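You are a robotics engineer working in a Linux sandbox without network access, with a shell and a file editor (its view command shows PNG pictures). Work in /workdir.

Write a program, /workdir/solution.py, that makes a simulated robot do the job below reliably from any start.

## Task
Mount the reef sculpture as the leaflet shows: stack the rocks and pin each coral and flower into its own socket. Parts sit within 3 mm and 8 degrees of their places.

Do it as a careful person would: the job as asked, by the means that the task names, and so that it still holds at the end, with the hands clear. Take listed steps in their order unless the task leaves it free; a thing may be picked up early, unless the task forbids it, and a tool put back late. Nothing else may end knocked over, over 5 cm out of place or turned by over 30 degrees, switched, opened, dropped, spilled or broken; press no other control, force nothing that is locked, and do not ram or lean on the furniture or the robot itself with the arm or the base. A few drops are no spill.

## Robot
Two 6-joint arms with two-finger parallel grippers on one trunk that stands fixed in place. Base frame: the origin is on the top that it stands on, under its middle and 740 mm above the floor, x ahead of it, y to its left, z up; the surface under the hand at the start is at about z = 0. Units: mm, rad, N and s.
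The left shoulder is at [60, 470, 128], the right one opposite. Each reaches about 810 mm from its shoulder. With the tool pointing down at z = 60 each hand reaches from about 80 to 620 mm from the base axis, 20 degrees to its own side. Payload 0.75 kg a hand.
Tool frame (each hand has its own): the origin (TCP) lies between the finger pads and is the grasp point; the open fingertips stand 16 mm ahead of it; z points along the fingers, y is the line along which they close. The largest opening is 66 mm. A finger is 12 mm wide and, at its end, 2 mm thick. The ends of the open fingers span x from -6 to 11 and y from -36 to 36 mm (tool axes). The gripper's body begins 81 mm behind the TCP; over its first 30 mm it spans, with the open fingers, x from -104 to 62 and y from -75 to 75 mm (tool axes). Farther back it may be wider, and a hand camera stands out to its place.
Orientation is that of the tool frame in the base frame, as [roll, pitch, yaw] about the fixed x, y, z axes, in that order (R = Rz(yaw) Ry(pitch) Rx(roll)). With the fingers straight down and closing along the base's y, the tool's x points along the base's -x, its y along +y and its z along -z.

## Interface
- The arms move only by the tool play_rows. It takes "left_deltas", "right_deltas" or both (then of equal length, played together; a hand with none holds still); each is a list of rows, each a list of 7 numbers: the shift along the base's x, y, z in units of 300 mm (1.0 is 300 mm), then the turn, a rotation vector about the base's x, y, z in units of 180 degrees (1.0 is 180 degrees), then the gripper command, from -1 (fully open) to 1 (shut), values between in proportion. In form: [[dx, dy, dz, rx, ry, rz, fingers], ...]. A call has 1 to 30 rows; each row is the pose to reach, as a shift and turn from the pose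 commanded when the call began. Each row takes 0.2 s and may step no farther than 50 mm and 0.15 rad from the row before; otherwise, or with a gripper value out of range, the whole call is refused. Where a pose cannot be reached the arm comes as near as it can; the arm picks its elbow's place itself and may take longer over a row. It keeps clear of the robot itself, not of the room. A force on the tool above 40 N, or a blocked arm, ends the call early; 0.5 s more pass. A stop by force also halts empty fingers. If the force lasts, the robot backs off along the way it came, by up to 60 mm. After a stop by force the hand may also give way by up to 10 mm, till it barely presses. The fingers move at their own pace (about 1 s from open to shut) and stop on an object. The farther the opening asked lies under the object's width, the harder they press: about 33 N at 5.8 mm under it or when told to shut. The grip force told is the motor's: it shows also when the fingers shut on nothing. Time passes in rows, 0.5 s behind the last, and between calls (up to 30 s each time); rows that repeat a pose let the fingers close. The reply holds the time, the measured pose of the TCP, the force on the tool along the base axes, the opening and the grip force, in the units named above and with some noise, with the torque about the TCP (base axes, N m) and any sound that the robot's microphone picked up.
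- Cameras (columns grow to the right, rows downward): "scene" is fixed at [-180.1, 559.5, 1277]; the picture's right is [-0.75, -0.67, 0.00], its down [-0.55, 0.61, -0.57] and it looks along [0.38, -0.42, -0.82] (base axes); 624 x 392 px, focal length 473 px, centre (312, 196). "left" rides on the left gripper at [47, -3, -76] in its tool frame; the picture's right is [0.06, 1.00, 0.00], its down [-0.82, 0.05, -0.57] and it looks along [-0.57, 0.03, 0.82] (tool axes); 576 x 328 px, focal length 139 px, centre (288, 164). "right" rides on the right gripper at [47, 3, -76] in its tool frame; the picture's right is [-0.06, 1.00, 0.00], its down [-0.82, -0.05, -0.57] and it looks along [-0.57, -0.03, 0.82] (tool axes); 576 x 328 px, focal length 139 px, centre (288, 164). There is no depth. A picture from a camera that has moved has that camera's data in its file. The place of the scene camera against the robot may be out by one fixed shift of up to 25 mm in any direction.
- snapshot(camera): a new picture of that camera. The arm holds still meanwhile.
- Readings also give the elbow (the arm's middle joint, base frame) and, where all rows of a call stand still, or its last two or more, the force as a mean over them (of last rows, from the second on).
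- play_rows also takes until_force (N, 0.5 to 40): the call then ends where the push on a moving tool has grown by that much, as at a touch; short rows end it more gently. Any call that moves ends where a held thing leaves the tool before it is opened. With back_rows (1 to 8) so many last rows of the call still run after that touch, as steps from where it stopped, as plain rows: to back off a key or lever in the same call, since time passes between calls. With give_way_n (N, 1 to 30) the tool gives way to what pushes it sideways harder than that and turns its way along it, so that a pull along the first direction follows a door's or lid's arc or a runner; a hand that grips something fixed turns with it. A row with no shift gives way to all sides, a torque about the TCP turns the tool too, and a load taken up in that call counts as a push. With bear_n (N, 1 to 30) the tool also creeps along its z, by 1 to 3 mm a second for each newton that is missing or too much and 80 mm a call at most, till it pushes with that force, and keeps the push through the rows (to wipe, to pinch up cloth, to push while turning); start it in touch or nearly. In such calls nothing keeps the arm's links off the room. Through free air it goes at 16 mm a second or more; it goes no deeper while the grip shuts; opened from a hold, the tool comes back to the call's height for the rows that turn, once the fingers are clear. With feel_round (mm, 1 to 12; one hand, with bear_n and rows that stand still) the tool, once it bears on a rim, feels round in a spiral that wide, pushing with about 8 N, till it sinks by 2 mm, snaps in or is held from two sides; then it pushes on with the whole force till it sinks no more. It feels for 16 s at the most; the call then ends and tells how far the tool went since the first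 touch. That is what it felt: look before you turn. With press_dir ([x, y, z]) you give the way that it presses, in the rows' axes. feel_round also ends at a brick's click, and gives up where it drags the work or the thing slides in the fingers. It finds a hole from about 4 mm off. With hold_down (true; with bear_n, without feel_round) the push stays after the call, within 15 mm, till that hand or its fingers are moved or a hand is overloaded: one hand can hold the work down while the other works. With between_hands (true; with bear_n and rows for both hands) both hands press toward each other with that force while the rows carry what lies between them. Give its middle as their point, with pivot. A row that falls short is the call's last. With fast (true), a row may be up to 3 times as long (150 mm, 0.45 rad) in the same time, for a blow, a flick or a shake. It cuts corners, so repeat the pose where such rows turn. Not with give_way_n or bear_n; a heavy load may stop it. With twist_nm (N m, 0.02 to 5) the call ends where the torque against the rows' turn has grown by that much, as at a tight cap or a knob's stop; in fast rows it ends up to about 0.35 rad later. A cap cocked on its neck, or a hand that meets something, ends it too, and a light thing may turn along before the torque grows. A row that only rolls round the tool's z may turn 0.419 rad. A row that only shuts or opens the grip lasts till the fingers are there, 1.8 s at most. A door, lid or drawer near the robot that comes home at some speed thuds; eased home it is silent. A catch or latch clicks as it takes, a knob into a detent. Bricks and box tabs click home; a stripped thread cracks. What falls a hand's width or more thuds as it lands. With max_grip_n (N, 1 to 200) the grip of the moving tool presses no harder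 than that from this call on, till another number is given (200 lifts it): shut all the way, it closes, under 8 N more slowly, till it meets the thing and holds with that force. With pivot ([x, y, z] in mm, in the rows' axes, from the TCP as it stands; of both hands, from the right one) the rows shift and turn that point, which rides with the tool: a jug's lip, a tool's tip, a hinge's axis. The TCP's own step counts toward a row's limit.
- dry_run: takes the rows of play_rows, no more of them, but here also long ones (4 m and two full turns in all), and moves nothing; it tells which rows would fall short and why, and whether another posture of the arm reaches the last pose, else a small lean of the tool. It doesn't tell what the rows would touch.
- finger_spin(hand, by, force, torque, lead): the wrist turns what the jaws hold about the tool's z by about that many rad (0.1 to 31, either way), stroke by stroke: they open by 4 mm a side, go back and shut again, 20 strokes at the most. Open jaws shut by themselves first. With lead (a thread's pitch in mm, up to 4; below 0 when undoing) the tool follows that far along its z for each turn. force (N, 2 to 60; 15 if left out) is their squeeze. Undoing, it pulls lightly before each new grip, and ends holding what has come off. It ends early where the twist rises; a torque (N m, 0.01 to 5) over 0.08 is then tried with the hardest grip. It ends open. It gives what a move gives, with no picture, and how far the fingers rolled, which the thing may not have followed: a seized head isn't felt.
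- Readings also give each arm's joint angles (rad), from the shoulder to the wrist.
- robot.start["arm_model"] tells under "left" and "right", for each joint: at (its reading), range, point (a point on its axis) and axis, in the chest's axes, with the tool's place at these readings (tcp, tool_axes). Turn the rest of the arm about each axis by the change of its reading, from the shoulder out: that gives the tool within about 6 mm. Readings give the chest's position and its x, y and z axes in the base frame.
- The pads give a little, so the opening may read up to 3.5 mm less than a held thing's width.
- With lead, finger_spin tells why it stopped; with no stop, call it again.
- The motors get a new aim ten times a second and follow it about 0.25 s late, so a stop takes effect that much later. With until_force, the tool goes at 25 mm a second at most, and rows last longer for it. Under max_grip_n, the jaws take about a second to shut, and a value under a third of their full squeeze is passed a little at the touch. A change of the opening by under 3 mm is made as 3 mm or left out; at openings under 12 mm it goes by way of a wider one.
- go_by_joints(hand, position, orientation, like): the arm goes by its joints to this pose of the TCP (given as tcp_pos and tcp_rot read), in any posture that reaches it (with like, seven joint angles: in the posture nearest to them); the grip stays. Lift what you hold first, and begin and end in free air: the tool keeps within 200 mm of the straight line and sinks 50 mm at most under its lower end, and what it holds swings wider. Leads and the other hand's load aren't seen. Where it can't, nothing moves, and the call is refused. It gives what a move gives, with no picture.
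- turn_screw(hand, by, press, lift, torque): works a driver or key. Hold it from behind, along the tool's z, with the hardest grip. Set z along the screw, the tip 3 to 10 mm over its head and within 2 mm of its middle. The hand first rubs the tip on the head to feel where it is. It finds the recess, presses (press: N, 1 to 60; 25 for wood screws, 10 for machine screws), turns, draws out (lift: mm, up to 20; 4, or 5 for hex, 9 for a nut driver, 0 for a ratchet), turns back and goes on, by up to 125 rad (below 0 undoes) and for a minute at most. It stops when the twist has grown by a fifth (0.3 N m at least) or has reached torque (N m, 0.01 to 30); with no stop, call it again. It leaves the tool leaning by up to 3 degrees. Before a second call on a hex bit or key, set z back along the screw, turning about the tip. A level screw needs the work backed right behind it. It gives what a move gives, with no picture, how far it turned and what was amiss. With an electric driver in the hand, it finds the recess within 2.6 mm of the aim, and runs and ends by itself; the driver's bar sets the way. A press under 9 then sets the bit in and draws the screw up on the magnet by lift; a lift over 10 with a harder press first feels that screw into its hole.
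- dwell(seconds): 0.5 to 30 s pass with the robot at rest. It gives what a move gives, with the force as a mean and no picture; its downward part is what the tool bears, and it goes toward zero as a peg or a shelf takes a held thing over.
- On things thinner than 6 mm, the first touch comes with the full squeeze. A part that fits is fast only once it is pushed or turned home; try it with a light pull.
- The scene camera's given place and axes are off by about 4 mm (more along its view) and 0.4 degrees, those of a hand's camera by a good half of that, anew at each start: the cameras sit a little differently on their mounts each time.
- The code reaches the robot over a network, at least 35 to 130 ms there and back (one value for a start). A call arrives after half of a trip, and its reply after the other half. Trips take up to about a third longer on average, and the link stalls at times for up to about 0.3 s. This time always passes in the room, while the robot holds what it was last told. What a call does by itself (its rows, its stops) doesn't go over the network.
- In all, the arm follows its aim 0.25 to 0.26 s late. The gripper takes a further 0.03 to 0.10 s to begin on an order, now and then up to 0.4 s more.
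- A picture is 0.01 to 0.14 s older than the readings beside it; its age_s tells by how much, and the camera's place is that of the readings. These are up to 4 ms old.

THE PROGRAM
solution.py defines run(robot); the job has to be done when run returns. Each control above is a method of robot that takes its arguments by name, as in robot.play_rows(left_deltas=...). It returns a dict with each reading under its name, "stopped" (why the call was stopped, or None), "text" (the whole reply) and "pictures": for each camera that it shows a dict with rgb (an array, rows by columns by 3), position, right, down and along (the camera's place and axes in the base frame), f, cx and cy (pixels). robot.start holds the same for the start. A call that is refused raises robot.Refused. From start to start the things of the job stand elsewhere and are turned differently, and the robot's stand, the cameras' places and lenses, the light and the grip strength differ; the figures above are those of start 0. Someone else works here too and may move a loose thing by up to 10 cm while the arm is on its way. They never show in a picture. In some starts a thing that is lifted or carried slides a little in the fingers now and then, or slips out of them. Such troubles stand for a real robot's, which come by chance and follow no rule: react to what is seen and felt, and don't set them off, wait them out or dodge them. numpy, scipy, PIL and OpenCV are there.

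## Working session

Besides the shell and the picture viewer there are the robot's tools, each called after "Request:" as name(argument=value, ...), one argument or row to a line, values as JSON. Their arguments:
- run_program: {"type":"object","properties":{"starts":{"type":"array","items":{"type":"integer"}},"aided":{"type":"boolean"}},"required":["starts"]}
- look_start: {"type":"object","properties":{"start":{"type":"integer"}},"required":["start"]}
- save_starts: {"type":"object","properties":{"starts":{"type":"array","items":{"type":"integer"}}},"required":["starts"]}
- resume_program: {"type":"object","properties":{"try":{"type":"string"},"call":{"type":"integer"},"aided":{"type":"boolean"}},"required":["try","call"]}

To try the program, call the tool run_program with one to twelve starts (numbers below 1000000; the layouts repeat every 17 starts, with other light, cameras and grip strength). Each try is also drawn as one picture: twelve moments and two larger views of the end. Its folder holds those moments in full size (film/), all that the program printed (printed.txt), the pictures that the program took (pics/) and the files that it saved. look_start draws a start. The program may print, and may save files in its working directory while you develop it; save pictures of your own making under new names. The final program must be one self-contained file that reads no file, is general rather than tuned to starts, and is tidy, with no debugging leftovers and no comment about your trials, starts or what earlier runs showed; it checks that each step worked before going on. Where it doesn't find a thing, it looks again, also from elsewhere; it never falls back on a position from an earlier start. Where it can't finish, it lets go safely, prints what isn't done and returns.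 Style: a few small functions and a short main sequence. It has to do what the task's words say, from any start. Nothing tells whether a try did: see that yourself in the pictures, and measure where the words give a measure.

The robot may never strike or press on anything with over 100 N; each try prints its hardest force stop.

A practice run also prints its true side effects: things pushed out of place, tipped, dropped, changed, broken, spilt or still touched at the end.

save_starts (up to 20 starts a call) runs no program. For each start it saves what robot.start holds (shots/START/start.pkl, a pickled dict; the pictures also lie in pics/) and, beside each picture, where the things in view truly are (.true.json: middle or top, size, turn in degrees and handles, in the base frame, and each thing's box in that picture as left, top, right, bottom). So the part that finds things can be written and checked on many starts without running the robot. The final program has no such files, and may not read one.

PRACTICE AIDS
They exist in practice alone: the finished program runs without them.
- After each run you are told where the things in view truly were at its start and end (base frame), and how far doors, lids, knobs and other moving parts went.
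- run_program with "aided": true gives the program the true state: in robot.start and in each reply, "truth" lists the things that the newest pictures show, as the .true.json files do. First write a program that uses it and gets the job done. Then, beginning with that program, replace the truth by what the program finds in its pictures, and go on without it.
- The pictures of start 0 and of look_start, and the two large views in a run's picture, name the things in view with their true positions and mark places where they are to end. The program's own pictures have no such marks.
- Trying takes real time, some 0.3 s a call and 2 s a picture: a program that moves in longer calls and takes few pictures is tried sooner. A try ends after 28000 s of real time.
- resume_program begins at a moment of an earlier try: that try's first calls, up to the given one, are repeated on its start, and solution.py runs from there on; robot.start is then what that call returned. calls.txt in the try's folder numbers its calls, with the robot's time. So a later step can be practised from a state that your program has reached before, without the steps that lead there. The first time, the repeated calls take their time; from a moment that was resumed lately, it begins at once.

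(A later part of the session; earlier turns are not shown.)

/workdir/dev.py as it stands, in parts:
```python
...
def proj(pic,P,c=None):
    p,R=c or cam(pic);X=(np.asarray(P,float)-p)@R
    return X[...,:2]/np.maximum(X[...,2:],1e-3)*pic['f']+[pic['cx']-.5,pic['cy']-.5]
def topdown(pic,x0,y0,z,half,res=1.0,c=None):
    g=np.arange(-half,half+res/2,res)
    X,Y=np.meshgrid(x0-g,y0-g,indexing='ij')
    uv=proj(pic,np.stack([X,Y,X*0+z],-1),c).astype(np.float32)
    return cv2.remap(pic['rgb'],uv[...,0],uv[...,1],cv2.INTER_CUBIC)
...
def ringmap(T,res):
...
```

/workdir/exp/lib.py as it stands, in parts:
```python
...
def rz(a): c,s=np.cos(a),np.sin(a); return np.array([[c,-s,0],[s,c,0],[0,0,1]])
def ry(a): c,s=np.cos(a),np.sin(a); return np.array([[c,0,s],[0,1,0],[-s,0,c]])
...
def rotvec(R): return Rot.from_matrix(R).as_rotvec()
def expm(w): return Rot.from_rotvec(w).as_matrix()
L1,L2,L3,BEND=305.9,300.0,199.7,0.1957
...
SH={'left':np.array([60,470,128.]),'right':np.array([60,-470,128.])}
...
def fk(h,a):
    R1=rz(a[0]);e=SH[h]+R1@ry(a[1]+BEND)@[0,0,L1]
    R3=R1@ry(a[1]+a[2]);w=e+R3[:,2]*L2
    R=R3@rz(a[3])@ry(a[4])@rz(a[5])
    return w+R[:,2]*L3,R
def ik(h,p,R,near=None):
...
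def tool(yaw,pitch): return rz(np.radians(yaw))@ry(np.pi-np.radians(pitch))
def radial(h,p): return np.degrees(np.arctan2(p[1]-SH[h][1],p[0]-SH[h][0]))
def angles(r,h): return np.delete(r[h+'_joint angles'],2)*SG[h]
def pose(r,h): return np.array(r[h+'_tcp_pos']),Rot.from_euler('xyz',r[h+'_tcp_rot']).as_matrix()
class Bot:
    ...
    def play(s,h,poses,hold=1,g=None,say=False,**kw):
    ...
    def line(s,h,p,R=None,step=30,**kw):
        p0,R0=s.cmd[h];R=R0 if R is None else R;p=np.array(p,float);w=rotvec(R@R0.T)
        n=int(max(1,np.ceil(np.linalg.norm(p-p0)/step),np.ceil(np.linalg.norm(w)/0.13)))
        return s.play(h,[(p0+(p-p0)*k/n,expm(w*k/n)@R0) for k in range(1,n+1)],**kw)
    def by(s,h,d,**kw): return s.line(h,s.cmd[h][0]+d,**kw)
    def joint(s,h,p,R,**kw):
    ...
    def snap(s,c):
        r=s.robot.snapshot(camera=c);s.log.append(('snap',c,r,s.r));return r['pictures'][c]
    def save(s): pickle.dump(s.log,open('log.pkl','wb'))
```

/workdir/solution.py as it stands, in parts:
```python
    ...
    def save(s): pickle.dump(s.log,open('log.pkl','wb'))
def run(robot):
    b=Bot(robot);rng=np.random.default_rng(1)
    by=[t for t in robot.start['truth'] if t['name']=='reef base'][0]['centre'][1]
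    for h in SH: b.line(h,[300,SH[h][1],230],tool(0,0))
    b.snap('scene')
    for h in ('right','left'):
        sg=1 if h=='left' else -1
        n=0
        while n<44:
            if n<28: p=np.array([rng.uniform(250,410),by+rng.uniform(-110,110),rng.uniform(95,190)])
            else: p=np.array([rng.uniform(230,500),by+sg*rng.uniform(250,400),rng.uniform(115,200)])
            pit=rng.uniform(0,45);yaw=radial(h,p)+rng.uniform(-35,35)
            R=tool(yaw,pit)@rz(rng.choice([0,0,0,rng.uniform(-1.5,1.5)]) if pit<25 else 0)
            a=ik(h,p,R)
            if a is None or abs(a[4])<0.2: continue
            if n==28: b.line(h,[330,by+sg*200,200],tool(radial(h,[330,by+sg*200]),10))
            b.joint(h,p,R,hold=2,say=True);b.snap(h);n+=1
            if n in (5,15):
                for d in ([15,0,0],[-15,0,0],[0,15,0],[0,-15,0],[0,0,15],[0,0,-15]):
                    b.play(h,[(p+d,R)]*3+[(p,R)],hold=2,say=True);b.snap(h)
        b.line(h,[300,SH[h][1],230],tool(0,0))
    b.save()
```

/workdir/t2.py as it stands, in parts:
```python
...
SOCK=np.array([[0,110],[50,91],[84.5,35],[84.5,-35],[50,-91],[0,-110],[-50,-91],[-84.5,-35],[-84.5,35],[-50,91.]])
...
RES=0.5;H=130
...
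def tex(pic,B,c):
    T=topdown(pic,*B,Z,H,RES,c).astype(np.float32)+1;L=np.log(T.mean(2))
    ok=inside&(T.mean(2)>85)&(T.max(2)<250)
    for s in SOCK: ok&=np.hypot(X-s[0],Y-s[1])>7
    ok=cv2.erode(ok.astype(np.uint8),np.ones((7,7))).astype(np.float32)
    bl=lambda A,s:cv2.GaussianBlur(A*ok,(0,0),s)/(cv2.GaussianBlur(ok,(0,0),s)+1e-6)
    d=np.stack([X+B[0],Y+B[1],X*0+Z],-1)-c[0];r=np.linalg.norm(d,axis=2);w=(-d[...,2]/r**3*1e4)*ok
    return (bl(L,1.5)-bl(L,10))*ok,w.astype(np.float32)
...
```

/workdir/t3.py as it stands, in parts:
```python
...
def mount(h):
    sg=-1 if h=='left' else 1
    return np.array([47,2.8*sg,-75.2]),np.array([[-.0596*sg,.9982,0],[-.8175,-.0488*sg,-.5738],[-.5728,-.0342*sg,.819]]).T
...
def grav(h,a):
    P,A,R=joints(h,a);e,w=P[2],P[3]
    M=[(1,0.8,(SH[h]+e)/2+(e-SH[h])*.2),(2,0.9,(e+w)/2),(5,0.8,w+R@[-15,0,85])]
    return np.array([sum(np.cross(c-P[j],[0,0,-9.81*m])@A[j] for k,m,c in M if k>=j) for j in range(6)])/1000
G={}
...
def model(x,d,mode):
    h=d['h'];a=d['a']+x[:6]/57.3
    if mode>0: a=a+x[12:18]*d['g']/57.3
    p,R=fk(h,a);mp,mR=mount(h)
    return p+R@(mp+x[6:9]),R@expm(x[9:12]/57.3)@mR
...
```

```bash
cd /workdir; cat > t4.py <<'EOF'
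from t2 import *
from scipy.sparse import lil_matrix
D=[d for d in pickle.load(open('D.pkl','rb')) if d['n']>=25]
def match2(pic,B,c,ref):
    A,w=tex(pic,B,c);I=[];Q=[];n=22;s=6
    for i in range(n+s,len(g)-n-s,22):
        for j in range(n+s,len(g)-n-s,22):
            m=(w[i-n:i+n+1,j-n:j+n+1]>0)
            if m.mean()<0.8 or w[i,j]<0.1: continue
            C=cv2.matchTemplate(ref[i-n-s:i+n+s+1,j-n-s:j+n+s+1],A[i-n:i+n+1,j-n:j+n+1],cv2.TM_CCORR_NORMED,mask=m.astype(np.float32))
            C=np.nan_to_num(C);a,b=np.unravel_index(C.argmax(),C.shape)
            if C.max()<0.8 or min(a,b)==0 or max(a,b)==2*s: continue
            da=a-s+.5*(C[a-1,b]-C[a+1,b])/(C[a-1,b]-2*C[a,b]+C[a+1,b]);db=b-s+.5*(C[a,b-1]-C[a,b+1])/(C[a,b-1]-2*C[a,b]+C[a,b+1])
            I.append((i,j));Q.append([X[i,j]+B[0]+da*RES,Y[i,j]+B[1]+db*RES,Z])
    return I,(proj(pic,np.array(Q),c) if I else np.zeros((0,2)))
for it in range(3):
    num=0;den=1e-9
    for d in D:
        A,w=tex(d['pic'],d['B'],d['c']);num=num+A*w*w;den=den+w*w
    ref=(num/den).astype(np.float32)
    ids={};ci=[];pi=[];UV=[]
    for k,d in enumerate(D):
        I,uv=match2(d['pic'],d['B'],d['c'],ref);d['n']=len(I)
        for i,u in zip(I,uv): ci.append(k);pi.append(ids.setdefault(i,len(ids)));UV.append(u)
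    ci=np.array(ci);pi=np.array(pi);UV=np.array(UV)-[287.5,163.5]
    P0=np.array([[X[i],Y[i],Z] for i in ids]);nc=len(D);npt=len(P0)
    C0=np.array([d['c'][0]-np.r_[d['B'],0] for d in D]);R0=np.array([d['c'][1] for d in D])
    def f(x):
        xc=x[:6*nc].reshape(-1,6);dp=x[6*nc:-2].reshape(-1,3);R=Rot.from_rotvec(xc[:,3:]/100).as_matrix()@R0
        V=np.einsum('ni,nij->nj',(P0+dp)[pi]-(C0+xc[:,:3])[ci],R[ci]);u=V[:,:2]/V[:,2:]
        u=u*(1+x[-1]/1000*(u*u).sum(1,keepdims=True))*(138.7+x[-2])
        return np.r_[(u-UV).ravel(),(dp*[.01,.01,2]).ravel(),xc.ravel()*0.003]
    x=np.zeros(6*nc+3*npt+2);n=len(ci)
    from scipy.sparse import coo_matrix,diags
    for k in range(6):
        r=f(x);rows=[];cols=[];vals=[]
        def add(sel,colidx):
            dx=np.zeros_like(x);dx[sel]=1e-4;J=(f(x+dx)-r)[:2*n]/1e-4
            rows.append(np.arange(2*n));cols.append(np.repeat(colidx,2));vals.append(J)
        for j in range(6): add(np.arange(nc)*6+j,ci*6+j)
        for j in range(3): add(6*nc+np.arange(npt)*3+j,6*nc+pi*3+j)
        for j in (2,1): add([len(x)-j],np.full(n,len(x)-j))
        J=coo_matrix((np.concatenate(vals),(np.concatenate(rows),np.concatenate(cols))),shape=(2*n,len(x))).tocsr()
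        w=1/(1+(r[:2*n]/0.2)**2);pr=np.r_[np.full(6*nc,.003),np.tile([.01,.01,2],npt),.01,.01]**2
        Hh=(J.T@diags(w)@J).toarray()+np.diag(pr);x=x-np.linalg.solve(Hh,J.T@(w*r[:2*n])+pr*x)
    r=f(x)[:2*n];dp=x[6*nc:-2].reshape(-1,3);xc=x[:6*nc].reshape(-1,6)
    print(it,n,np.median(abs(r)),'f,k',x[-2:],'dp',dp.std(0),'cam',xc.std(0))
    for k,d in enumerate(D): d['c']=(d['c'][0]+xc[k,:3],expm(xc[k,3:]/100)@d['c'][1])
pickle.dump(D,open('D.pkl','wb'));np.save('ref.npy',ref)
for k,s in enumerate(SOCK):
    O=[]
    for d in D:
        v=np.r_[s+d['B'],Z]-d['c'][0]
        if -v[2]/np.linalg.norm(v)<0.75 or d['n']<25: continue
        T=topdown(d['pic'],*(s+d['B']),Z,16,0.25,d['c'])
        if T.mean(2).min()<1: continue
        M,F=ringmap(T,0.25);M=M[48:81,48:81]
        if M.max()>0.3: O.append(s-(np.array(np.unravel_index(M.argmax(),M.shape))-16)*.25)
    print(s,len(O),np.mean(O,0),np.std(O,0))
EOF
time python3 t4.py 2>&1 | grep -v Warn; python3 t3.py | grep -A1 "^("
```

```text
0 12128 0.04916110145708785 f,k [0.17 0.13] dp [0.19 0.81 0.04] cam [1.8  2.26 1.59 0.94 1.03 0.45]
1 12181 0.04461919433585493 f,k [0.12 0.01] dp [0.32 0.45 0.04] cam [0.4  0.81 0.32 0.13 0.09 0.04]
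2 12193 0.04377032423486149 f,k [ 0.1  -0.01] dp [0.34 0.42 0.04] cam [0.45 0.68 0.28 0.04 0.03 0.02]
[  0. 110.] 7 [ -0.46 108.25] [0.21 0.19]
[50. 91.] 27 [50.68 87.46] [0.18 0.13]
[84.5 35. ] 36 [82.83 33.6 ] [0.3  0.31]
[ 84.5 -35. ] 40 [ 82.62 -33.11] [0.25 0.15]
[ 50. -91.] 39 [ 50.99 -87.15] [0.41 0.17]
[   0. -110.] 28 [  -0.23 -107.41] [0.6  0.37]
[-50. -91.] 42 [-51.45 -87.27] [0.41 0.2 ]
[-84.5 -35. ] 28 [-83.33 -33.7 ] [0.22 0.15]
[-84.5  35. ] 19 [-83.01  32.82] [0.44 0.31]
[-50.  91.] 10 [-52.05  87.3 ] [0.15 0.22]
('003_start0', 'right') 35 0 off [-0.88 -1.15  0.95  3.65 -1.11  1.13] mount [ 1.2   1.32 -0.04  0.15 -0.1  -0.02] sag [ 0.  0. -0.  0. -0.  0.] s,z [2.23 1.44] 
    rms [2.78 1.63 1.09 0.15 0.14 0.08]
('003_start0', 'right') 35 1 off [-0.88 -1.46 -1.06  3.74 -0.68  1.1 ] mount [ 0.92  1.22 -1.24  0.23  0.05 -0.02] sag [ 0.    0.03  0.51 -0.38 -1.84 -0.39] s,z [2.12 3.62] 
    rms [2.74 1.51 0.99 0.23 0.13 0.08]
('003_start0', 'left') 28 0 off [-0.3  -2.06  0.53 -2.55 -2.33 -1.32] mount [ 3.15  2.46 -0.31 -0.22 -0.28 -0.05] sag [ 0. -0. -0. -0.  0. -0.] s,z [ 2.59 10.46] 
    rms [0.64 1.37 2.29 0.31 0.19 0.18]
('003_start0', 'left') 28 1 off [-0.34 -3.28 -1.73 -2.5  -2.13 -1.38] mount [ 3.27  2.45 -1.19 -0.21  0.19 -0.05] sag [ 0.    0.12  0.53 -1.62 -0.9   3.33] s,z [ 2.31 14.31] 
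    rms [0.66 1.36 1.91 0.38 0.21 0.12]
('003_start3', 'right') 27 0 off [ 1.07  0.16  0.4  -2.06 -0.91 -2.07] mount [ 0.7   0.23 -1.77  0.46 -0.21 -0.  ] sag [ 0.  0.  0. -0.  0.  0.] s,z [ 2.67 -1.16] 
    rms [0.53 0.42 0.72 0.14 0.14 0.05]
('003_start3', 'right') 27 1 off [ 1.09 -0.59  0.3  -2.11 -0.96 -2.04] mount [ 0.81  0.17 -1.95  0.41  0.03 -0.  ] sag [ 0.    0.07 -0.   -0.57  0.37 -0.68] s,z [2.7  1.13] 
    rms [0.47 0.45 0.57 0.12 0.15 0.05]
--
('003_start3', 'left') 35 0 off [-1.68  0.41 -0.23  3.94 -0.82  5.68] mount [-2.44  0.48  0.7  -0.26  0.25 -0.01] sag [-0.  0.  0. -0. -0. -0.] s,z [ 2.84 -2.25] 
    rms [0.83 0.33 0.41 0.07 0.12 0.05]
('003_start3', 'left') 35 1 off [-1.69  0.67  1.13  3.96 -0.9   5.66] mount [-2.47  0.43  0.74 -0.26  0.09 -0.01] sag [ 0.   -0.03 -0.33  0.56  0.24  0.56] s,z [ 3.09 -3.71] 
    rms [0.74 0.39 0.28 0.08 0.15 0.04]
real	1m19.925s
user	1m19.819s
sys	0m2.101s
```

```bash
cd /workdir; cat > t5.py <<'EOF'
from t3 import *
for key,L in G.items():
    def f(x):
        o=[]
        for d in L:
            p,R=model(x,d,1);B=np.r_[d['B'],43]
            o+=[*(p-(B+(d['c'][0]-B)*(1.027+x[18]/100)+[0,0,x[19]])),*(rotvec(R@d['c'][1].T)*57.3*4)]
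        return np.r_[o,x[6:9]/1.5,x[9:12]/.3,x[12:18]/1,x[18:]/.3]
    r=least_squares(f,np.zeros(20),loss='soft_l1');e=r.fun[:6*len(L)].reshape(-1,6)/[1,1,1,4,4,4]
    print(key,len(L),'off',r.x[:6],'mount',r.x[6:12],'sag',r.x[12:18],'s,z',r.x[18:],'\n    rms',e.std(0))
    if key[0]=='003_start0':
        for d,ee in zip(L,e): print(d['r']['time'],d['a'],ee,d['n'],d['g'][1:5],d['r'][d['h']+'_mean force'])
EOF
python3 t5.py
```

```text
('003_start0', 'right') 35 off [-1.01 -1.63  1.01  3.78 -0.93  0.97] mount [ 0.94  1.08  1.89  0.23 -0.05 -0.03] sag [-0.    0.03  0.03 -0.2  -0.48  0.01] s,z [-0.01  0.02] 
    rms [3.03 1.43 0.85 0.15 0.12 0.09]
8.1 [ 1.16  0.45  1.55 -0.44  0.48  0.62] [17.75 -6.04 -1.22  0.05  0.06 -0.33] 50 [7.94 3.87 0.14 0.43] [-2.39, -5.52, 0.35]
11.0 [ 1.19  0.51  1.23 -0.31  1.09  1.53] [ 1.3   0.95 -0.64 -0.03  0.16  0.06] 103 [8.25 3.85 0.29 0.2 ] [-2.3, -6.67, -0.48]
13.5 [ 1.18  0.5   1.29 -0.2   1.07  0.57] [ 0.15  0.05 -1.13  0.01 -0.09  0.05] 99 [8.25 3.88 0.16 0.28] [2.74, 7.32, 0.2]
15.3 [1.04 0.15 1.64 0.   1.15 0.01] [-0.38 -1.38 -1.25  0.03  0.07  0.01] 131 [ 6.12  3.85 -0.    0.25] [2.52, 4.65, 0.51]
17.2 [ 0.93  0.59  1.09  0.09  1.38 -0.57] [ 0.44  0.65  0.69 -0.14  0.05  0.03] 122 [ 8.6   3.81 -0.12  0.15] [-4.36, -5.59, -1.34]
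19.4 [ 0.92  0.62  1.07  0.09  1.39 -0.58] [ 0.61  0.82  0.78 -0.16  0.03  0.06] 116 [ 8.73  3.8  -0.12  0.14] [5.94, 7.5, 0.25]
21.3 [ 0.93  0.59  1.09  0.09  1.39 -0.57] [ 0.54  0.53  0.78 -0.13  0.04  0.03] 125 [ 8.59  3.82 -0.12  0.15] [-4.75, -5.75, -1.22]
23.2 [ 0.93  0.62  1.07  0.09  1.39 -0.57] [ 0.5   0.83  0.92 -0.21  0.01  0.04] 117 [ 8.72  3.8  -0.12  0.14] [5.14, 7.62, 0.36]
27.1 [ 0.92  0.59  1.07  0.09  1.39 -0.57] [ 0.27  0.91  1.09 -0.25 -0.01  0.03] 118 [ 8.61  3.83 -0.12  0.16] [0.59, 0.88, 2.27]
29.0 [ 0.92  0.59  1.09  0.09  1.38 -0.57] [ 0.38  0.83  0.91 -0.22  0.04  0.02] 121 [ 8.62  3.8  -0.12  0.15] [-3.28, -4.1, -1.8]
30.7 [ 1.03  0.27  1.53  0.34  1.   -0.76] [ 0.46 -0.61 -1.07 -0.16  0.16 -0.03] 119 [ 6.92  3.9  -0.24  0.28] [3.0, 5.21, 0.28]
32.8 [ 1.14  0.39  1.34  0.02  1.37 -0.19] [ 0.49 -1.06 -0.19 -0.15  0.13 -0.02] 156 [ 7.54  3.77 -0.03  0.14] [-2.59, -5.77, -1.09]
34.5 [ 1.09  0.46  1.28  0.17  1.05 -0.42] [ 0.03 -0.06 -0.31 -0.17  0.08  0.02] 76 [ 8.08  3.96 -0.14  0.33] [-2.45, -4.35, -0.65]
36.2 [ 0.94  0.74  0.66  0.07  1.62 -0.4 ] [ 0.76  1.96  0.84 -0.12  0.14  0.24] 111 [ 9.28  3.82 -0.09  0.19] [-5.24, -7.94, -2.9]
40.2 [ 1.05  0.63  0.88 -0.09  1.45  0.79] [-1.09  1.55 -0.18  0.04 -0.32  0.13] 80 [8.86 3.88 0.14 0.2 ] [5.91, 9.1, 1.83]
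44.6 [ 0.68 -0.05  2.06  0.69  0.62 -1.03] [-0.45 -0.13 -0.79  0.14 -0.08 -0.18] 56 [ 4.77  3.77 -0.27  0.26] [3.44, 3.92, -0.24]
49.7 [ 0.8   0.3   1.39 -0.    1.35 -0.4 ] [-1.   -0.03  0.44  0.16 -0.16 -0.01] 59 [ 7.07  3.82 -0.04  0.17] [-0.36, 0.13, -2.93]
51.6 [ 0.8   0.3   1.38 -0.    1.35 -0.41] [-0.58  0.39  0.5   0.06 -0.16  0.  ] 55 [ 7.08  3.83 -0.04  0.18] [5.53, 4.67, 1.09]
53.7 [ 0.8   0.28  1.39 -0.01  1.35 -0.4 ] [-0.75  0.07  0.41  0.14 -0.18 -0.01] 59 [ 6.97  3.85 -0.04  0.19] [-3.93, -3.99, -1.81]
55.6 [ 0.8   0.31  1.38 -0.01  1.35 -0.4 ] [-1.22 -0.02  0.46  0.17 -0.2  -0.07] 55 [ 7.09  3.83 -0.04  0.18] [4.29, 5.55, 1.21]
57.5 [ 0.8   0.28  1.39 -0.    1.35 -0.41] [-0.9  -0.31  0.24  0.25 -0.14 -0.06] 54 [ 6.95  3.84 -0.04  0.19] [-3.66, -4.53, -1.62]
59.4 [ 0.8   0.28  1.38 -0.    1.35 -0.41] [-0.64  0.28  0.42  0.15 -0.13  0.03] 56 [ 6.97  3.85 -0.04  0.19] [1.19, 0.91, 1.58]
61.3 [ 0.8   0.28  1.4  -0.01  1.35 -0.4 ] [-0.95  0.54  0.42  0.09 -0.16 -0.01] 54 [ 6.97  3.84 -0.04  0.18] [-2.41, -3.33, -1.74]
63.4 [0.87 0.4  1.35 0.   1.39 0.28] [-0.36  0.75  0.59  0.02 -0.09 -0.03] 91 [7.51 3.73 0.03 0.11] [-3.8, -5.08, -1.23]
65.5 [ 0.96  0.19  1.66 -0.06  0.8   0.13] [-0.42  0.54 -0.53  0.04 -0.09 -0.06] 90 [6.48 3.96 0.04 0.42] [3.58, 5.15, 0.05]
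67.2 [ 0.95  0.57  0.98  0.02  1.34 -0.06] [ 0.07  1.5   0.44 -0.01  0.07  0.13] 73 [ 8.64  3.96 -0.02  0.28] [-5.17, -6.09, -1.73]
69.2 [ 0.83  0.55  1.17 -0.01  1.38  0.29] [ 0.06  1.95  1.5  -0.08 -0.02  0.04] 65 [8.37 3.77 0.04 0.14] [5.91, 6.15, 0.22]
71.3 [ 1.09  0.08  1.91 -0.04  0.65  0.08] [ 0.64 -1.63 -1.69  0.19 -0.02 -0.03] 138 [5.62 3.79 0.02 0.43] [1.77, 4.65, -0.57]
73.4 [ 1.07  0.62  0.91 -0.02  1.33  0.07] [ 0.51  1.84  0.09 -0.22  0.16  0.12] 63 [8.91 3.97 0.02 0.3 ] [-4.18, -6.9, -2.27]
75.5 [ 1.07  0.12  1.81 -0.07  0.98  0.28] [ 0.11 -1.1  -1.43  0.12 -0.07 -0.1 ] 109 [5.83 3.69 0.06 0.26] [2.84, 4.23, -0.15]
77.8 [ 0.91  0.55  1.06  0.29  1.17 -0.66] [ 0.68  1.6   0.22 -0.12  0.25  0.13] 60 [ 8.62  4.   -0.24  0.31] [-4.63, -5.61, -1.73]
80.0 [ 1.01  0.42  1.49 -0.16  0.91 -0.64] [ 0.68 -0.72 -0.17 -0.08 -0.08 -0.04] 81 [7.68 3.76 0.01 0.29] [3.98, 5.53, -0.6]
82.2 [ 1.05  0.4   1.54  0.05  0.63 -0.09] [ 0.65 -0.01 -0.55 -0.02  0.03 -0.05] 64 [ 7.68  3.9  -0.02  0.46] [3.4, 5.03, -1.04]
86.0 [ 1.14  0.68  0.9   0.12  1.39 -1.6 ] [ 1.9  -0.09 -0.49 -0.23  0.06  0.05] 102 [ 9.    3.79 -0.2   0.11] [-3.74, -7.16, -1.8]
90.1 [ 1.12  0.08  2.03 -0.25  0.4   0.37] [ 0.95 -1.73 -1.9   0.28 -0.    0.02] 125 [5.51 3.65 0.07 0.46] [2.14, 4.63, -0.58]
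('003_start0', 'left') 28 off [-0.2  -3.04  3.2  -2.45 -3.26 -1.28] mount [ 5.23  1.67  2.46 -0.04 -0.36 -0.04] sag [ 0.    0.14 -0.48 -0.03  0.22 -0.02] s,z [0.7  0.12] 
    rms [0.74 1.89 1.94 0.36 0.21 0.07]
145.6 [-1.1   0.33  1.41 -0.05  1.34  0.4 ] [ 1.07  3.46 -0.14  0.01 -0.28  0.12] 136 [7.16 3.78 0.08 0.15] [2.67, -5.57, 0.07]
148.5 [-1.12  0.43  1.56  0.45  0.62 -0.73] [ 0.57  0.16 -0.49 -0.34 -0.07  0.02] 67 [ 7.77  3.82 -0.19  0.36] [0.39, -0.02, 1.9]
154.1 [-0.98  0.75  0.65  0.1   1.52 -0.33] [ 0.27 -3.52  0.61  0.21  0.17 -0.1 ] 39 [ 9.39  3.88 -0.1   0.25] [4.23, -5.63, -0.08]
156.0 [-0.98  0.76  0.64  0.1   1.52 -0.33] [ 0.47 -3.78  0.85  0.34  0.19 -0.06] 39 [ 9.41  3.88 -0.1   0.25] [4.04, -5.46, -0.03]
157.9 [-0.98  0.72  0.65  0.1   1.51 -0.34] [ 0.68 -3.26  0.54  0.11  0.26 -0.13] 36 [ 9.27  3.88 -0.1   0.27] [-6.01, 8.02, -2.71]
159.8 [-0.98  0.73  0.65  0.1   1.52 -0.33] [ 0.45 -3.51  0.8   0.2   0.15 -0.08] 34 [ 9.29  3.88 -0.1   0.27] [-5.0, 8.13, -2.21]
161.7 [-0.98  0.75  0.65  0.1   1.52 -0.34] [ 0.13 -3.08  0.76  0.07  0.11 -0.14] 39 [ 9.39  3.88 -0.1   0.26] [3.05, -5.84, 0.08]
163.7 [-0.98  0.75  0.63  0.1   1.52 -0.33] [ 0.34 -3.09  0.37  0.13  0.16 -0.13] 36 [ 9.39  3.88 -0.1   0.26] [5.69, -8.76, 2.25]
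165.6 [-0.98  0.75  0.64  0.1   1.52 -0.34] [-0.13 -3.06  0.53  0.05  0.05 -0.1 ] 37 [ 9.37  3.88 -0.1   0.26] [-1.87, 2.39, -2.55]
167.7 [-1.12  0.45  1.29 -0.04  1.03  0.11] [ 0.55  1.8  -0.44 -0.11 -0.01  0.1 ] 103 [8.06 3.97 0.04 0.35] [3.28, -7.16, 0.09]
169.2 [-1.18  0.45  1.19  0.07  1.01 -0.15] [ 1.14  1.36 -0.42 -0.23  0.24 -0.06] 57 [ 8.17  4.09 -0.05  0.42] [-1.41, 4.46, -1.58]
173.3 [-1.14  0.39  1.27  0.04  1.38 -1.08] [-1.76  0.26 -0.14 -0.16 -0.25  0.07] 167 [ 7.53  3.79 -0.13  0.12] [0.48, -0.3, -2.64]
176.6 [-1.03  0.51  1.21 -0.19  1.05  0.47] [ 0.55  0.79 -0.2  -0.13  0.05  0.07] 84 [8.37 3.98 0.15 0.33] [-3.74, 4.76, -0.66]
178.3 [-1.02  0.31  1.48 -0.12  1.15  0.48] [ 0.55  1.81 -0.13 -0.02 -0.19  0.11] 142 [7.12 3.82 0.12 0.23] [2.89, -5.36, -0.11]
181.9 [-0.85  0.36  1.36 -0.3   1.    0.62] [-0.8  -1.07 -0.2  -0.22  0.   -0.01] 69 [7.59 3.99 0.22 0.33] [0.32, -0.62, -2.56]
184.1 [-1.13  0.64  0.9   0.07  1.32 -0.24] [-0.05 -0.39  0.31  0.14 -0.04  0.08] 76 [ 9.01  3.97 -0.07  0.29] [-3.41, 7.6, -2.0]
185.8 [-1.13  0.71  0.81  0.07  1.55 -0.59] [-0.6  -0.16  0.33  0.04 -0.13  0.  ] 125 [ 9.16  3.82 -0.11  0.14] [-4.1, 9.14, -2.19]
187.7 [-1.14  0.74  0.79  0.07  1.55 -0.59] [-0.5  -0.49  0.34  0.08 -0.08 -0.  ] 121 [ 9.28  3.81 -0.11  0.13] [4.5, -10.15, 1.11]
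189.6 [-1.14  0.72  0.81  0.07  1.55 -0.59] [-0.23 -0.26  0.59  0.06 -0.07 -0.02] 129 [ 9.18  3.82 -0.11  0.14] [-2.89, 6.54, -2.0]
191.5 [-1.13  0.72  0.81  0.07  1.55 -0.59] [-0.49 -0.17  0.27  0.05 -0.12  0.  ] 125 [ 9.18  3.82 -0.11  0.14] [-3.4, 8.07, -1.89]
193.4 [-1.14  0.75  0.79  0.07  1.55 -0.59] [-0.21 -0.45  0.22  0.07 -0.09 -0.02] 121 [ 9.29  3.81 -0.11  0.13] [4.44, -10.46, 1.25]
195.3 [-1.14  0.74  0.79  0.07  1.55 -0.59] [-0.26 -0.44  0.25  0.05 -0.09 -0.02] 122 [ 9.29  3.81 -0.11  0.13] [4.73, -10.03, 1.18]
200.6 [-0.89  0.07  1.89 -0.65  0.6   0.94] [ 0.21 -0.21 -1.42 -0.29  0.08 -0.09] 76 [5.65 3.88 0.25 0.31] [3.41, -4.56, 0.01]
203.1 [-1.04  0.89  0.36 -0.09  1.6   0.27] [ -0.32   0.06 -10.02   1.66   0.89  -0.08] 41 [9.78 3.79 0.09 0.3 ] [0.41, -0.17, -0.42]
207.1 [-1.11  0.44  1.38  0.02  1.08 -0.06] [ 0.41  2.09 -0.09 -0.08 -0.05  0.07] 127 [ 7.85  3.84 -0.02  0.28] [1.83, -4.4, 0.27]
212.2 [-1.32  0.58  0.99  0.32  1.1  -0.62] [ 1.22  1.01 -0.59 -0.2   0.11 -0.05] 54 [ 8.8   4.07 -0.24  0.37] [-1.74, 7.81, -1.7]
216.0 [-1.15  0.85  0.52 -0.04  1.65  0.28] [ 2.26 -0.21  0.32  0.25 -0.06 -0.03] 92 [9.67 3.8  0.06 0.19] [-1.42, 2.64, -0.02]
227.2 [-1.14  0.26  1.59  0.59  0.8  -0.95] [ 0.5   0.2  -0.63 -0.5  -0.12 -0.02] 38 [ 6.93  3.95 -0.31  0.29] [2.9, -5.32, -0.1]
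('003_start3', 'right') 27 off [ 1.07 -0.51  0.5  -2.1  -0.99 -2.04] mount [ 0.85  0.29 -1.58  0.44 -0.04 -0.01] sag [ 0.    0.06 -0.04 -0.32  0.34 -0.01] s,z [0.01 0.01] 
    rms [0.48 0.46 0.57 0.12 0.15 0.05]
('003_start3', 'left') 35 off [-1.63  0.5   0.18  3.97 -0.69  5.72] mount [-2.91  0.26  0.03 -0.19  0.3  -0.01] sag [-0.   -0.02 -0.15 -0.05  0.11  0.02] s,z [-0.01 -0.06] 
    rms [0.87 0.37 0.23 0.06 0.13 0.04]
```

```bash
cd /workdir; cat > t5.py <<'EOF'
from t3 import *
def model2(x,d):
    h=d['h'];a=d['a'];a=a+(x[:6]+x[12:18]*d['g']+x[20:26]*(a-[0,.4,1.3,0,1,0])+x[32:38]*np.tanh(d['g']/0.05))/57.3
    R1=rz(a[0]);e=SH[h]+x[29:32]+R1@ry(a[1]+BEND)@[0,0,L1+x[26]]
    R3=R1@ry(a[1]+a[2]);w=e+R3[:,2]*(L2+x[27])
    R=R3@rz(a[3])@ry(a[4])@rz(a[5]);p=w+R[:,2]*(L3+x[28]);mp,mR=mount(h)
    return p+R@(mp+x[6:9]),R@expm(x[9:12]/57.3)@mR
for key,L in G.items():
  L=[d for d in L if d['r']['time'] not in (8.1,203.1)]
  print(key,len(L))
  for name,idx,sig in (('none',[],1),('gain',range(20,26),5),('len',range(26,29),10),('base',range(29,32),20),('sag',range(12,18),10),('lash',range(32,38),3),('all',range(12,38),3)):
    S=np.full(38,1e-3);S[:6]=10;S[6:9]=1.5;S[9:12]=.3;S[list(idx)]=sig;S[18:20]=.3
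    def f(x):
        o=[]
        for d in L:
            p,R=model2(x*S,d);B=np.r_[d['B'],43]
            o+=[*(p-(B+(d['c'][0]-B)*(1.027+x[18]*S[18]/100)+[0,0,x[19]*S[19]])),*(rotvec(R@d['c'][1].T)*57.3*4)]
        return np.r_[np.array(o)*2,x]
    r=least_squares(f,np.zeros(38));e=r.fun[:6*len(L)].reshape(-1,6)/[1,1,1,4,4,4]/2;x=r.x*S
    print('  ',name,'rms',e.std(0),'off',x[:6],'m',x[6:9],x[list(idx)] if name!='all' else '',x[18:20])
EOF
python3 t5.py
```

```text
('003_start0', 'right') 34
   none rms [0.73 0.92 1.03 0.12 0.13 0.08] off [-1.03 -1.36  1.02  3.81 -0.89  0.96] m [0.98 1.05 2.1 ] [] [0.04 0.  ]
   gain rms [0.52 0.61 0.67 0.17 0.15 0.09] off [-1.49 -1.48  1.38  3.83 -1.06  0.92] m [0.34 1.18 1.64] [ 0.46 -0.46 -0.76 -0.02 -0.38  0.05] [-0.07  0.07]
   len rms [0.5  0.57 0.56 0.13 0.13 0.08] off [-0.97 -0.55  0.04  3.81 -0.83  1.03] m [-0.17  1.01  0.01] [-2.45 -3.16  0.54] [-0.64 -0.14]
   base rms [0.44 0.35 0.59 0.13 0.11 0.08] off [-1.31 -0.36 -0.07  3.81 -0.89  0.68] m [-0.1   0.64  1.3 ] [-5.52 -3.19  1.59] [ 0.21 -0.  ]
   sag rms [0.78 0.9  0.8  0.15 0.13 0.08] off [-1.03 -1.76  0.52  3.83 -0.82  0.94] m [0.96 0.95 2.12] [ 0.    0.04  0.14 -0.12 -0.47 -0.08] [0.09 0.16]
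   lash rms [0.73 0.92 1.03 0.13 0.12 0.08] off [-1.03 -1.25  0.95  3.81 -0.24  0.96] m [0.92 1.05 2.12] [ 0.   -0.11  0.09  0.02 -0.64 -0.02] [ 0.04 -0.01]
   all rms [0.43 0.34 0.53 0.09 0.1  0.08] off [-1.27  0.03  0.55  3.81 -2.12  0.66] m [-0.2   0.63 -0.  ]  [-0.23  0.01]
('003_start0', 'left') 27
   none rms [0.87 1.65 1.59 0.12 0.15 0.09] off [-0.21 -1.72  1.06 -2.52 -2.94 -1.21] m [5.21 2.22 2.12] [] [0.75 0.65]
   gain rms [0.72 1.41 0.54 0.16 0.16 0.13] off [ 1.45 -2.28  1.31 -2.47 -2.69 -1.2 ] m [4.56 1.51 3.29] [ 1.48  0.43 -0.37 -0.11 -0.51 -0.01] [1.75 0.57]
   len rms [0.49 1.05 0.29 0.11 0.13 0.09] off [-0.18 -0.08 -0.7  -2.53 -3.01 -1.25] m [ 1.22  0.45 -0.06] [-5.48 -5.19 -2.71] [-0.79  0.08]
   base rms [0.36 0.41 0.34 0.1  0.11 0.09] off [ 0.56 -0.02 -0.7  -2.51 -2.97 -0.53] m [ 1.89  1.51 -0.77] [-11.1    4.27   0.7 ] [ 0.42 -0.  ]
   sag rms [0.89 1.72 0.49 0.19 0.16 0.08] off [-0.21 -2.98  4.47 -2.49 -3.27 -1.23] m [5.67 2.2  2.36] [-0.    0.14 -0.88 -0.49  1.07  0.66] [0.87 0.76]
   lash rms [0.85 1.56 1.58 0.14 0.15 0.07] off [-0.21 -1.57  0.89 -2.57 -4.01 -1.19] m [6.05 2.21 2.03] [-0.   -0.14  0.08 -0.23  0.88 -0.67] [0.76 0.79]
   all rms [0.32 0.39 0.28 0.1  0.07 0.07] off [ 0.99 -0.76 -0.17 -2.56 -1.28 -0.57] m [ 2.09  1.46 -0.44]  [0.08 0.01]
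('003_start3', 'right') 27
   none rms [0.53 0.43 0.74 0.14 0.13 0.05] off [ 1.04  0.13  0.32 -2.05 -0.85 -2.09] m [ 0.56  0.43 -2.23] [] [-0.05 -0.07]
   gain rms [0.49 0.46 0.57 0.13 0.14 0.05] off [ 1.13  0.05  0.35 -2.08 -0.94 -2.07] m [ 0.8   0.44 -2.04] [-0.08  0.18 -0.1   0.23 -0.1   0.05] [-0.08  0.05]
   len rms [0.53 0.41 0.62 0.13 0.13 0.05] off [ 1.03  0.37  0.06 -2.06 -0.85 -2.1 ] m [ 0.32  0.54 -0.06] [ 0.18 -1.28 -2.47] [-0.1   0.01]
   base rms [0.49 0.34 0.61 0.11 0.07 0.05] off [ 0.62  0.54 -0.04 -2.1  -0.92 -2.45] m [ 0.53 -0.12 -2.09] [-5.04  0.56  1.89] [ 0.06 -0.  ]
   sag rms [0.47 0.47 0.57 0.12 0.14 0.05] off [ 1.06 -0.49  0.53 -2.09 -1.02 -2.05] m [ 1.03  0.38 -1.83] [ 0.    0.06 -0.06 -0.51  0.37 -3.95] [0.06 0.1 ]
   lash rms [0.51 0.43 0.74 0.14 0.13 0.05] off [ 1.05  0.12  0.28 -2.04 -1.23 -2.07] m [ 0.81  0.42 -2.29] [ 0.    0.01  0.03 -0.07  0.31 -0.64] [-0.04 -0.04]
   all rms [0.43 0.31 0.55 0.1  0.08 0.06] off [ 0.71  0.08 -0.11 -2.13 -1.4  -2.38] m [ 0.61 -0.25 -0.5 ]  [-0.01 -0.  ]
('003_start3', 'left') 35
   none rms [0.87 0.35 0.35 0.07 0.11 0.05] off [-1.64  0.33 -0.34  3.93 -0.7   5.72] m [-2.82  0.32  0.19] [] [-0.01 -0.22]
   gain rms [0.52 0.45 0.31 0.08 0.12 0.07] off [-2.35  0.55 -0.66  3.88 -0.68  5.76] m [-2.    0.27  0.18] [-0.69  0.27  0.29 -0.2   0.18 -0.2 ] [-0.24 -0.19]
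   len rms [0.57 0.43 0.27 0.07 0.12 0.05] off [-1.7  -0.1   0.21  3.92 -0.78  5.67] m [-1.31  0.17  0.05] [3.97 0.87 2.38] [ 0.55 -0.01]
   base rms [0.24 0.19 0.23 0.04 0.09 0.04] off [-1.18  0.02  0.02  3.99 -0.85  6.15] m [-1.81  1.78  1.15] [-3.9  -4.27  1.03] [ 0.1 -0. ]
   sag rms [0.84 0.38 0.26 0.07 0.12 0.05] off [-1.64  0.45  0.46  3.93 -0.72  5.74] m [-2.79  0.29 -0.06] [ 0.   -0.01 -0.21  0.09  0.11  6.87] [ 0.08 -0.25]
   lash rms [0.88 0.35 0.34 0.07 0.11 0.05] off [-1.65  0.31 -0.34  3.92 -0.75  5.76] m [-2.69  0.36  0.2 ] [ 0.    0.03 -0.03 -0.02  0.04  0.78] [-0.01 -0.15]
   all rms [0.23 0.16 0.21 0.05 0.07 0.04] off [-1.34  0.22  0.91  4.01 -1.12  6.09] m [-1.37  1.56  0.37]  [ 0.03 -0.01]
```

```bash
cd /workdir; cat > t6.py <<'EOF'
from t3 import *
for run in ('003_start0','003_start3'):
    log=pickle.load(open(f'runs/{run}/log.pkl','rb'))
    for h in SH:
        E=[];Dr=[];Gs=[];prev=None;T=[]
        for e in log:
            if e[0]=='move' and e[1]==h:
                a=angles(e[3],h);c=ik(h,*e[2],a)
                if prev is not None and np.abs(c-prev).max()>1e-3: E.append(a-c);Dr.append(c-prev);Gs.append(grav(h,a))
                prev=c
        E=np.array(E)*1000;Dr=np.array(Dr);Gs=np.array(Gs)
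        print(run,h)
        for j in range(6):
            m=abs(Dr[:,j])>0.05;A=np.c_[np.ones(m.sum()),-np.sign(Dr[m,j]),Gs[m,j]+1e-6*np.random.randn(m.sum())*0,-np.sign(Dr[m,j])*(abs(Gs[m,j])-abs(Gs[m,j]).mean())]
            x=np.linalg.lstsq(A,E[m,j],rcond=1e-3)[0];print('  j',j,m.sum(),'bias,dead,grav,deadgrav mrad',x,'rms %.2f'%(A@x-E[m,j]).std(), 'mean',E[m,j].mean().round(1))
EOF
python3 t6.py
```

```text
003_start0 left
  j 0 41 bias,dead,grav,deadgrav mrad [-0.29  1.43  0.    0.  ] rms 5.28 mean -0.4
  j 1 41 bias,dead,grav,deadgrav mrad [-16.23  10.21   3.09   0.29] rms 6.68 mean 4.4
  j 2 40 bias,dead,grav,deadgrav mrad [-76.14   6.33  23.39  12.7 ] rms 9.28 mean 13.7
  j 3 41 bias,dead,grav,deadgrav mrad [  0.57   2.35 -57.71  12.07] rms 4.51 mean 0.6
  j 4 41 bias,dead,grav,deadgrav mrad [  0.16   2.49 -18.07  27.54] rms 6.41 mean -3.4
  j 5 44 bias,dead,grav,deadgrav mrad [    0.92     1.2  -3016.93 -3174.2 ] rms 6.75 mean 0.3
003_start0 right
  j 0 35 bias,dead,grav,deadgrav mrad [-4.49  0.66  0.    0.  ] rms 5.43 mean -4.5
  j 1 40 bias,dead,grav,deadgrav mrad [-12.6   10.69   2.9    0.99] rms 5.37 mean 3.3
  j 2 41 bias,dead,grav,deadgrav mrad [-120.32    8.34   34.43   -8.81] rms 8.42 mean 10.2
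  j 3 39 bias,dead,grav,deadgrav mrad [  9.75   2.92 -56.    13.58] rms 6.64 mean 9.3
  j 4 44 bias,dead,grav,deadgrav mrad [ 19.09   7.7  -69.49  22.55] rms 7.46 mean 0.7
  j 5 44 bias,dead,grav,deadgrav mrad [-10.43   2.99 347.95 101.52] rms 10.12 mean -10.5
003_start3 left
  j 0 41 bias,dead,grav,deadgrav mrad [9.34 2.78 0.   0.  ] rms 5.96 mean 9.3
  j 1 44 bias,dead,grav,deadgrav mrad [-19.57   9.49   3.41   0.41] rms 6.65 mean -1.7
  j 2 38 bias,dead,grav,deadgrav mrad [ 44.82  10.2  -12.26   9.43] rms 8.29 mean -3.0
  j 3 41 bias,dead,grav,deadgrav mrad [-22.07   3.5  -15.84  21.42] rms 10.83 mean -21.7
  j 4 37 bias,dead,grav,deadgrav mrad [ 21.8    1.89 -21.04  39.79] rms 15.42 mean 17.7
  j 5 45 bias,dead,grav,deadgrav mrad [ 25.03   7.68 641.36 789.84] rms 11.88 mean 23.0
003_start3 right
  j 0 41 bias,dead,grav,deadgrav mrad [-6.39  3.32  0.    0.  ] rms 5.39 mean -6.3
  j 1 38 bias,dead,grav,deadgrav mrad [-13.62  13.     2.77   1.52] rms 5.80 mean 4.0
  j 2 38 bias,dead,grav,deadgrav mrad [-9.95 12.66  4.87 14.74] rms 9.51 mean 9.8
  j 3 40 bias,dead,grav,deadgrav mrad [ 14.75   2.42 -36.91  -6.52] rms 6.20 mean 14.5
  j 4 44 bias,dead,grav,deadgrav mrad [ 16.99   8.07 -48.14  -6.16] rms 10.52 mean 2.1
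  j 5 42 bias,dead,grav,deadgrav mrad [ -12.49    2.94 -688.15 -949.74] rms 8.82 mean -14.1
```

```bash
cd /workdir; cat > exp/e3.py <<'EOF'
def run(robot):
    b=Bot(robot)
    b.line('left',[300,470,230],tool(0,0))
    h='right'
    for p in (np.array([330,-60,110.]),np.array([380,110,110.])):
        yaw=radial(h,p);R=tool(yaw,35);er=rz(np.radians(yaw))
        def say(tag):
            q,Q=pose(b.r,h);a=angles(b.r,h);c=ik(h,*b.cmd[h],a)
            print(tag,b.r['time'],'cmd',er.T@(b.cmd[h][0]-p),'meas',er.T@(q-p),np.degrees(er.T@rotvec(Q@R.T)),'dq',(a-c)*1000,'F',er.T@b.r.get(h+'_mean force',b.r[h+'_ft_force']))
        b.joint(h,p+[0,0,30],R);b.line(h,p,R,hold=0);say('arr')
        for k in range(3):
            b.r=robot.dwell(seconds=0.5);say('dwell')
        for k in range(3): print(b.snap(h)['position'])
        for ax in range(3):
            for s in [1]*6+[-1]*9:
                b.by(h,er[:,ax]*2*s,hold=0);say('step%d'%ax)
            b.line(h,p)
        for k in range(3):
            b.line(h,p+np.random.default_rng(k).uniform(-1,1,3)*25+[0,0,15]);b.line(h,p,hold=0);say('arr')
            a=ik(h,p,R,np.zeros(6));A=np.array([.012,.025,.025,.02,.025,.02])
            b.play(h,[fk(h,a+A*f) for f in (1,1,-.8,-.8,.6,.6,-.45,-.45,.3,.3,0)],hold=0);say('dither')
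        for k in range(6):
            q,Q=pose(b.r,h);b.line(h,b.cmd[h][0]+p-q,R@Q.T@b.cmd[h][1],hold=0);say('iter')
    b.save()
EOF
cat exp/lib.py exp/e3.py > solution.py; sed -i 's/^def run(robot):/def run(robot):\n    import sys;sys.stdout=open("out.txt","w",buffering=1)/' solution.py
```

```text
(no output)
```

Request:
run_program(
  starts=[3],
)

```text
start 3: the program crashed; ended at 54 s after 60 calls; force stops 0; side effects: none; picture: runs/004_start3/film.png
truly, at the start (base frame, mm): reef base middle [350.0, 60.0, 27.0], turned -90.0 degrees; middle rock middle [445.0, 350.0, 46.0], turned -84.0 degrees; peak rock middle [245.0, 285.0, 39.0], turned -90.0 degrees; pinned rose middle [70.0, -265.0, 17.0], turned 145.0 degrees; pinned tube sponge middle [245.0, 435.0, 32.0], turned 51.0 degrees; pinned dahlia middle [395.0, -240.0, 26.0], turned 114.0 degrees; pinned branch coral middle [372.0, 493.0, 20.0], turned -8.0 degrees; pinned lettuce coral middle [490.0, -373.0, 20.0], turned -129.0 degrees; pinned rose middle [529.0, -194.0, 17.0], turned 97.0 degrees; pinned tube sponge middle [395.0, -165.0, 32.0], turned 67.0 degrees; pinned dahlia middle [325.0, 285.0, 26.0], turned 4.0 degrees; pinned lettuce coral middle [245.0, 360.0, 27.0], turned 98.0 degrees; pinned branch coral middle [478.0, -443.0, 20.0], turned 107.0 degrees; pinned lettuce coral middle [320.0, -315.0, 27.0], turned 20.0 degrees; pinned rose middle [189.0, -247.0, 17.0], turned -55.0 degrees; pinned branch coral middle [302.0, 587.0, 20.0], turned -41.0 degrees
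truly, at the end (base frame, mm): reef base middle [350.0, 60.0, 27.0], turned -90.0 degrees; middle rock middle [445.0, 350.0, 46.0], turned -84.0 degrees; peak rock middle [245.0, 285.0, 39.0], turned -90.0 degrees; pinned rose middle [70.0, -265.0, 17.0], turned 145.0 degrees; pinned tube sponge middle [245.0, 435.0, 32.0], turned 51.0 degrees; pinned dahlia middle [395.0, -240.0, 26.0], turned 114.0 degrees; pinned branch coral middle [372.0, 493.0, 20.0], turned -8.0 degrees; pinned lettuce coral middle [490.0, -373.0, 20.0], turned -129.0 degrees; pinned rose middle [529.0, -194.0, 17.0], turned 97.0 degrees; pinned tube sponge middle [395.0, -165.0, 32.0], turned 67.0 degrees; pinned dahlia middle [325.0, 285.0, 26.0], turned 4.0 degrees; pinned lettuce coral middle [245.0, 360.0, 27.0], turned 98.0 degrees; pinned branch coral middle [478.0, -443.0, 20.0], turned 107.0 degrees; pinned lettuce coral middle [320.0, -315.0, 27.0], turned 20.0 degrees; pinned rose middle [189.0, -247.0, 17.0], turned -55.0 degrees; pinned branch coral middle [302.0, 587.0, 20.0], turned -41.0 degrees
Traceback (most recent call last):
  File "solution.py", line 97, in run
    b.play(h,[fk(h,a+A*f) for f in (1,1,-.8,-.8,.6,.6,-.45,-.45,.3,.3,0)],hold=0);say('dither')
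    ~~~~~~^^^^^^^^^^^^^^^^^^^^^^^^^^^^^^^^^^^^^^^^^^^^^^^^^^^^^^^^^^^^^^^^^^^^^^^
  File "solution.py", line 45, in play
    s.r=r=s.robot.play_rows(**{h+'_deltas':[[float(v) for v in x] for x in rows]},**kw)
          ~~~~~~~~~~~~~~~~~^^^^^^^^^^^^^^^^^^^^^^^^^^^^^^^^^^^^^^^^^^^^^^^^^^^^^^^^^^^^
Refused: row 3 steps farther than a row can; nothing moved
```

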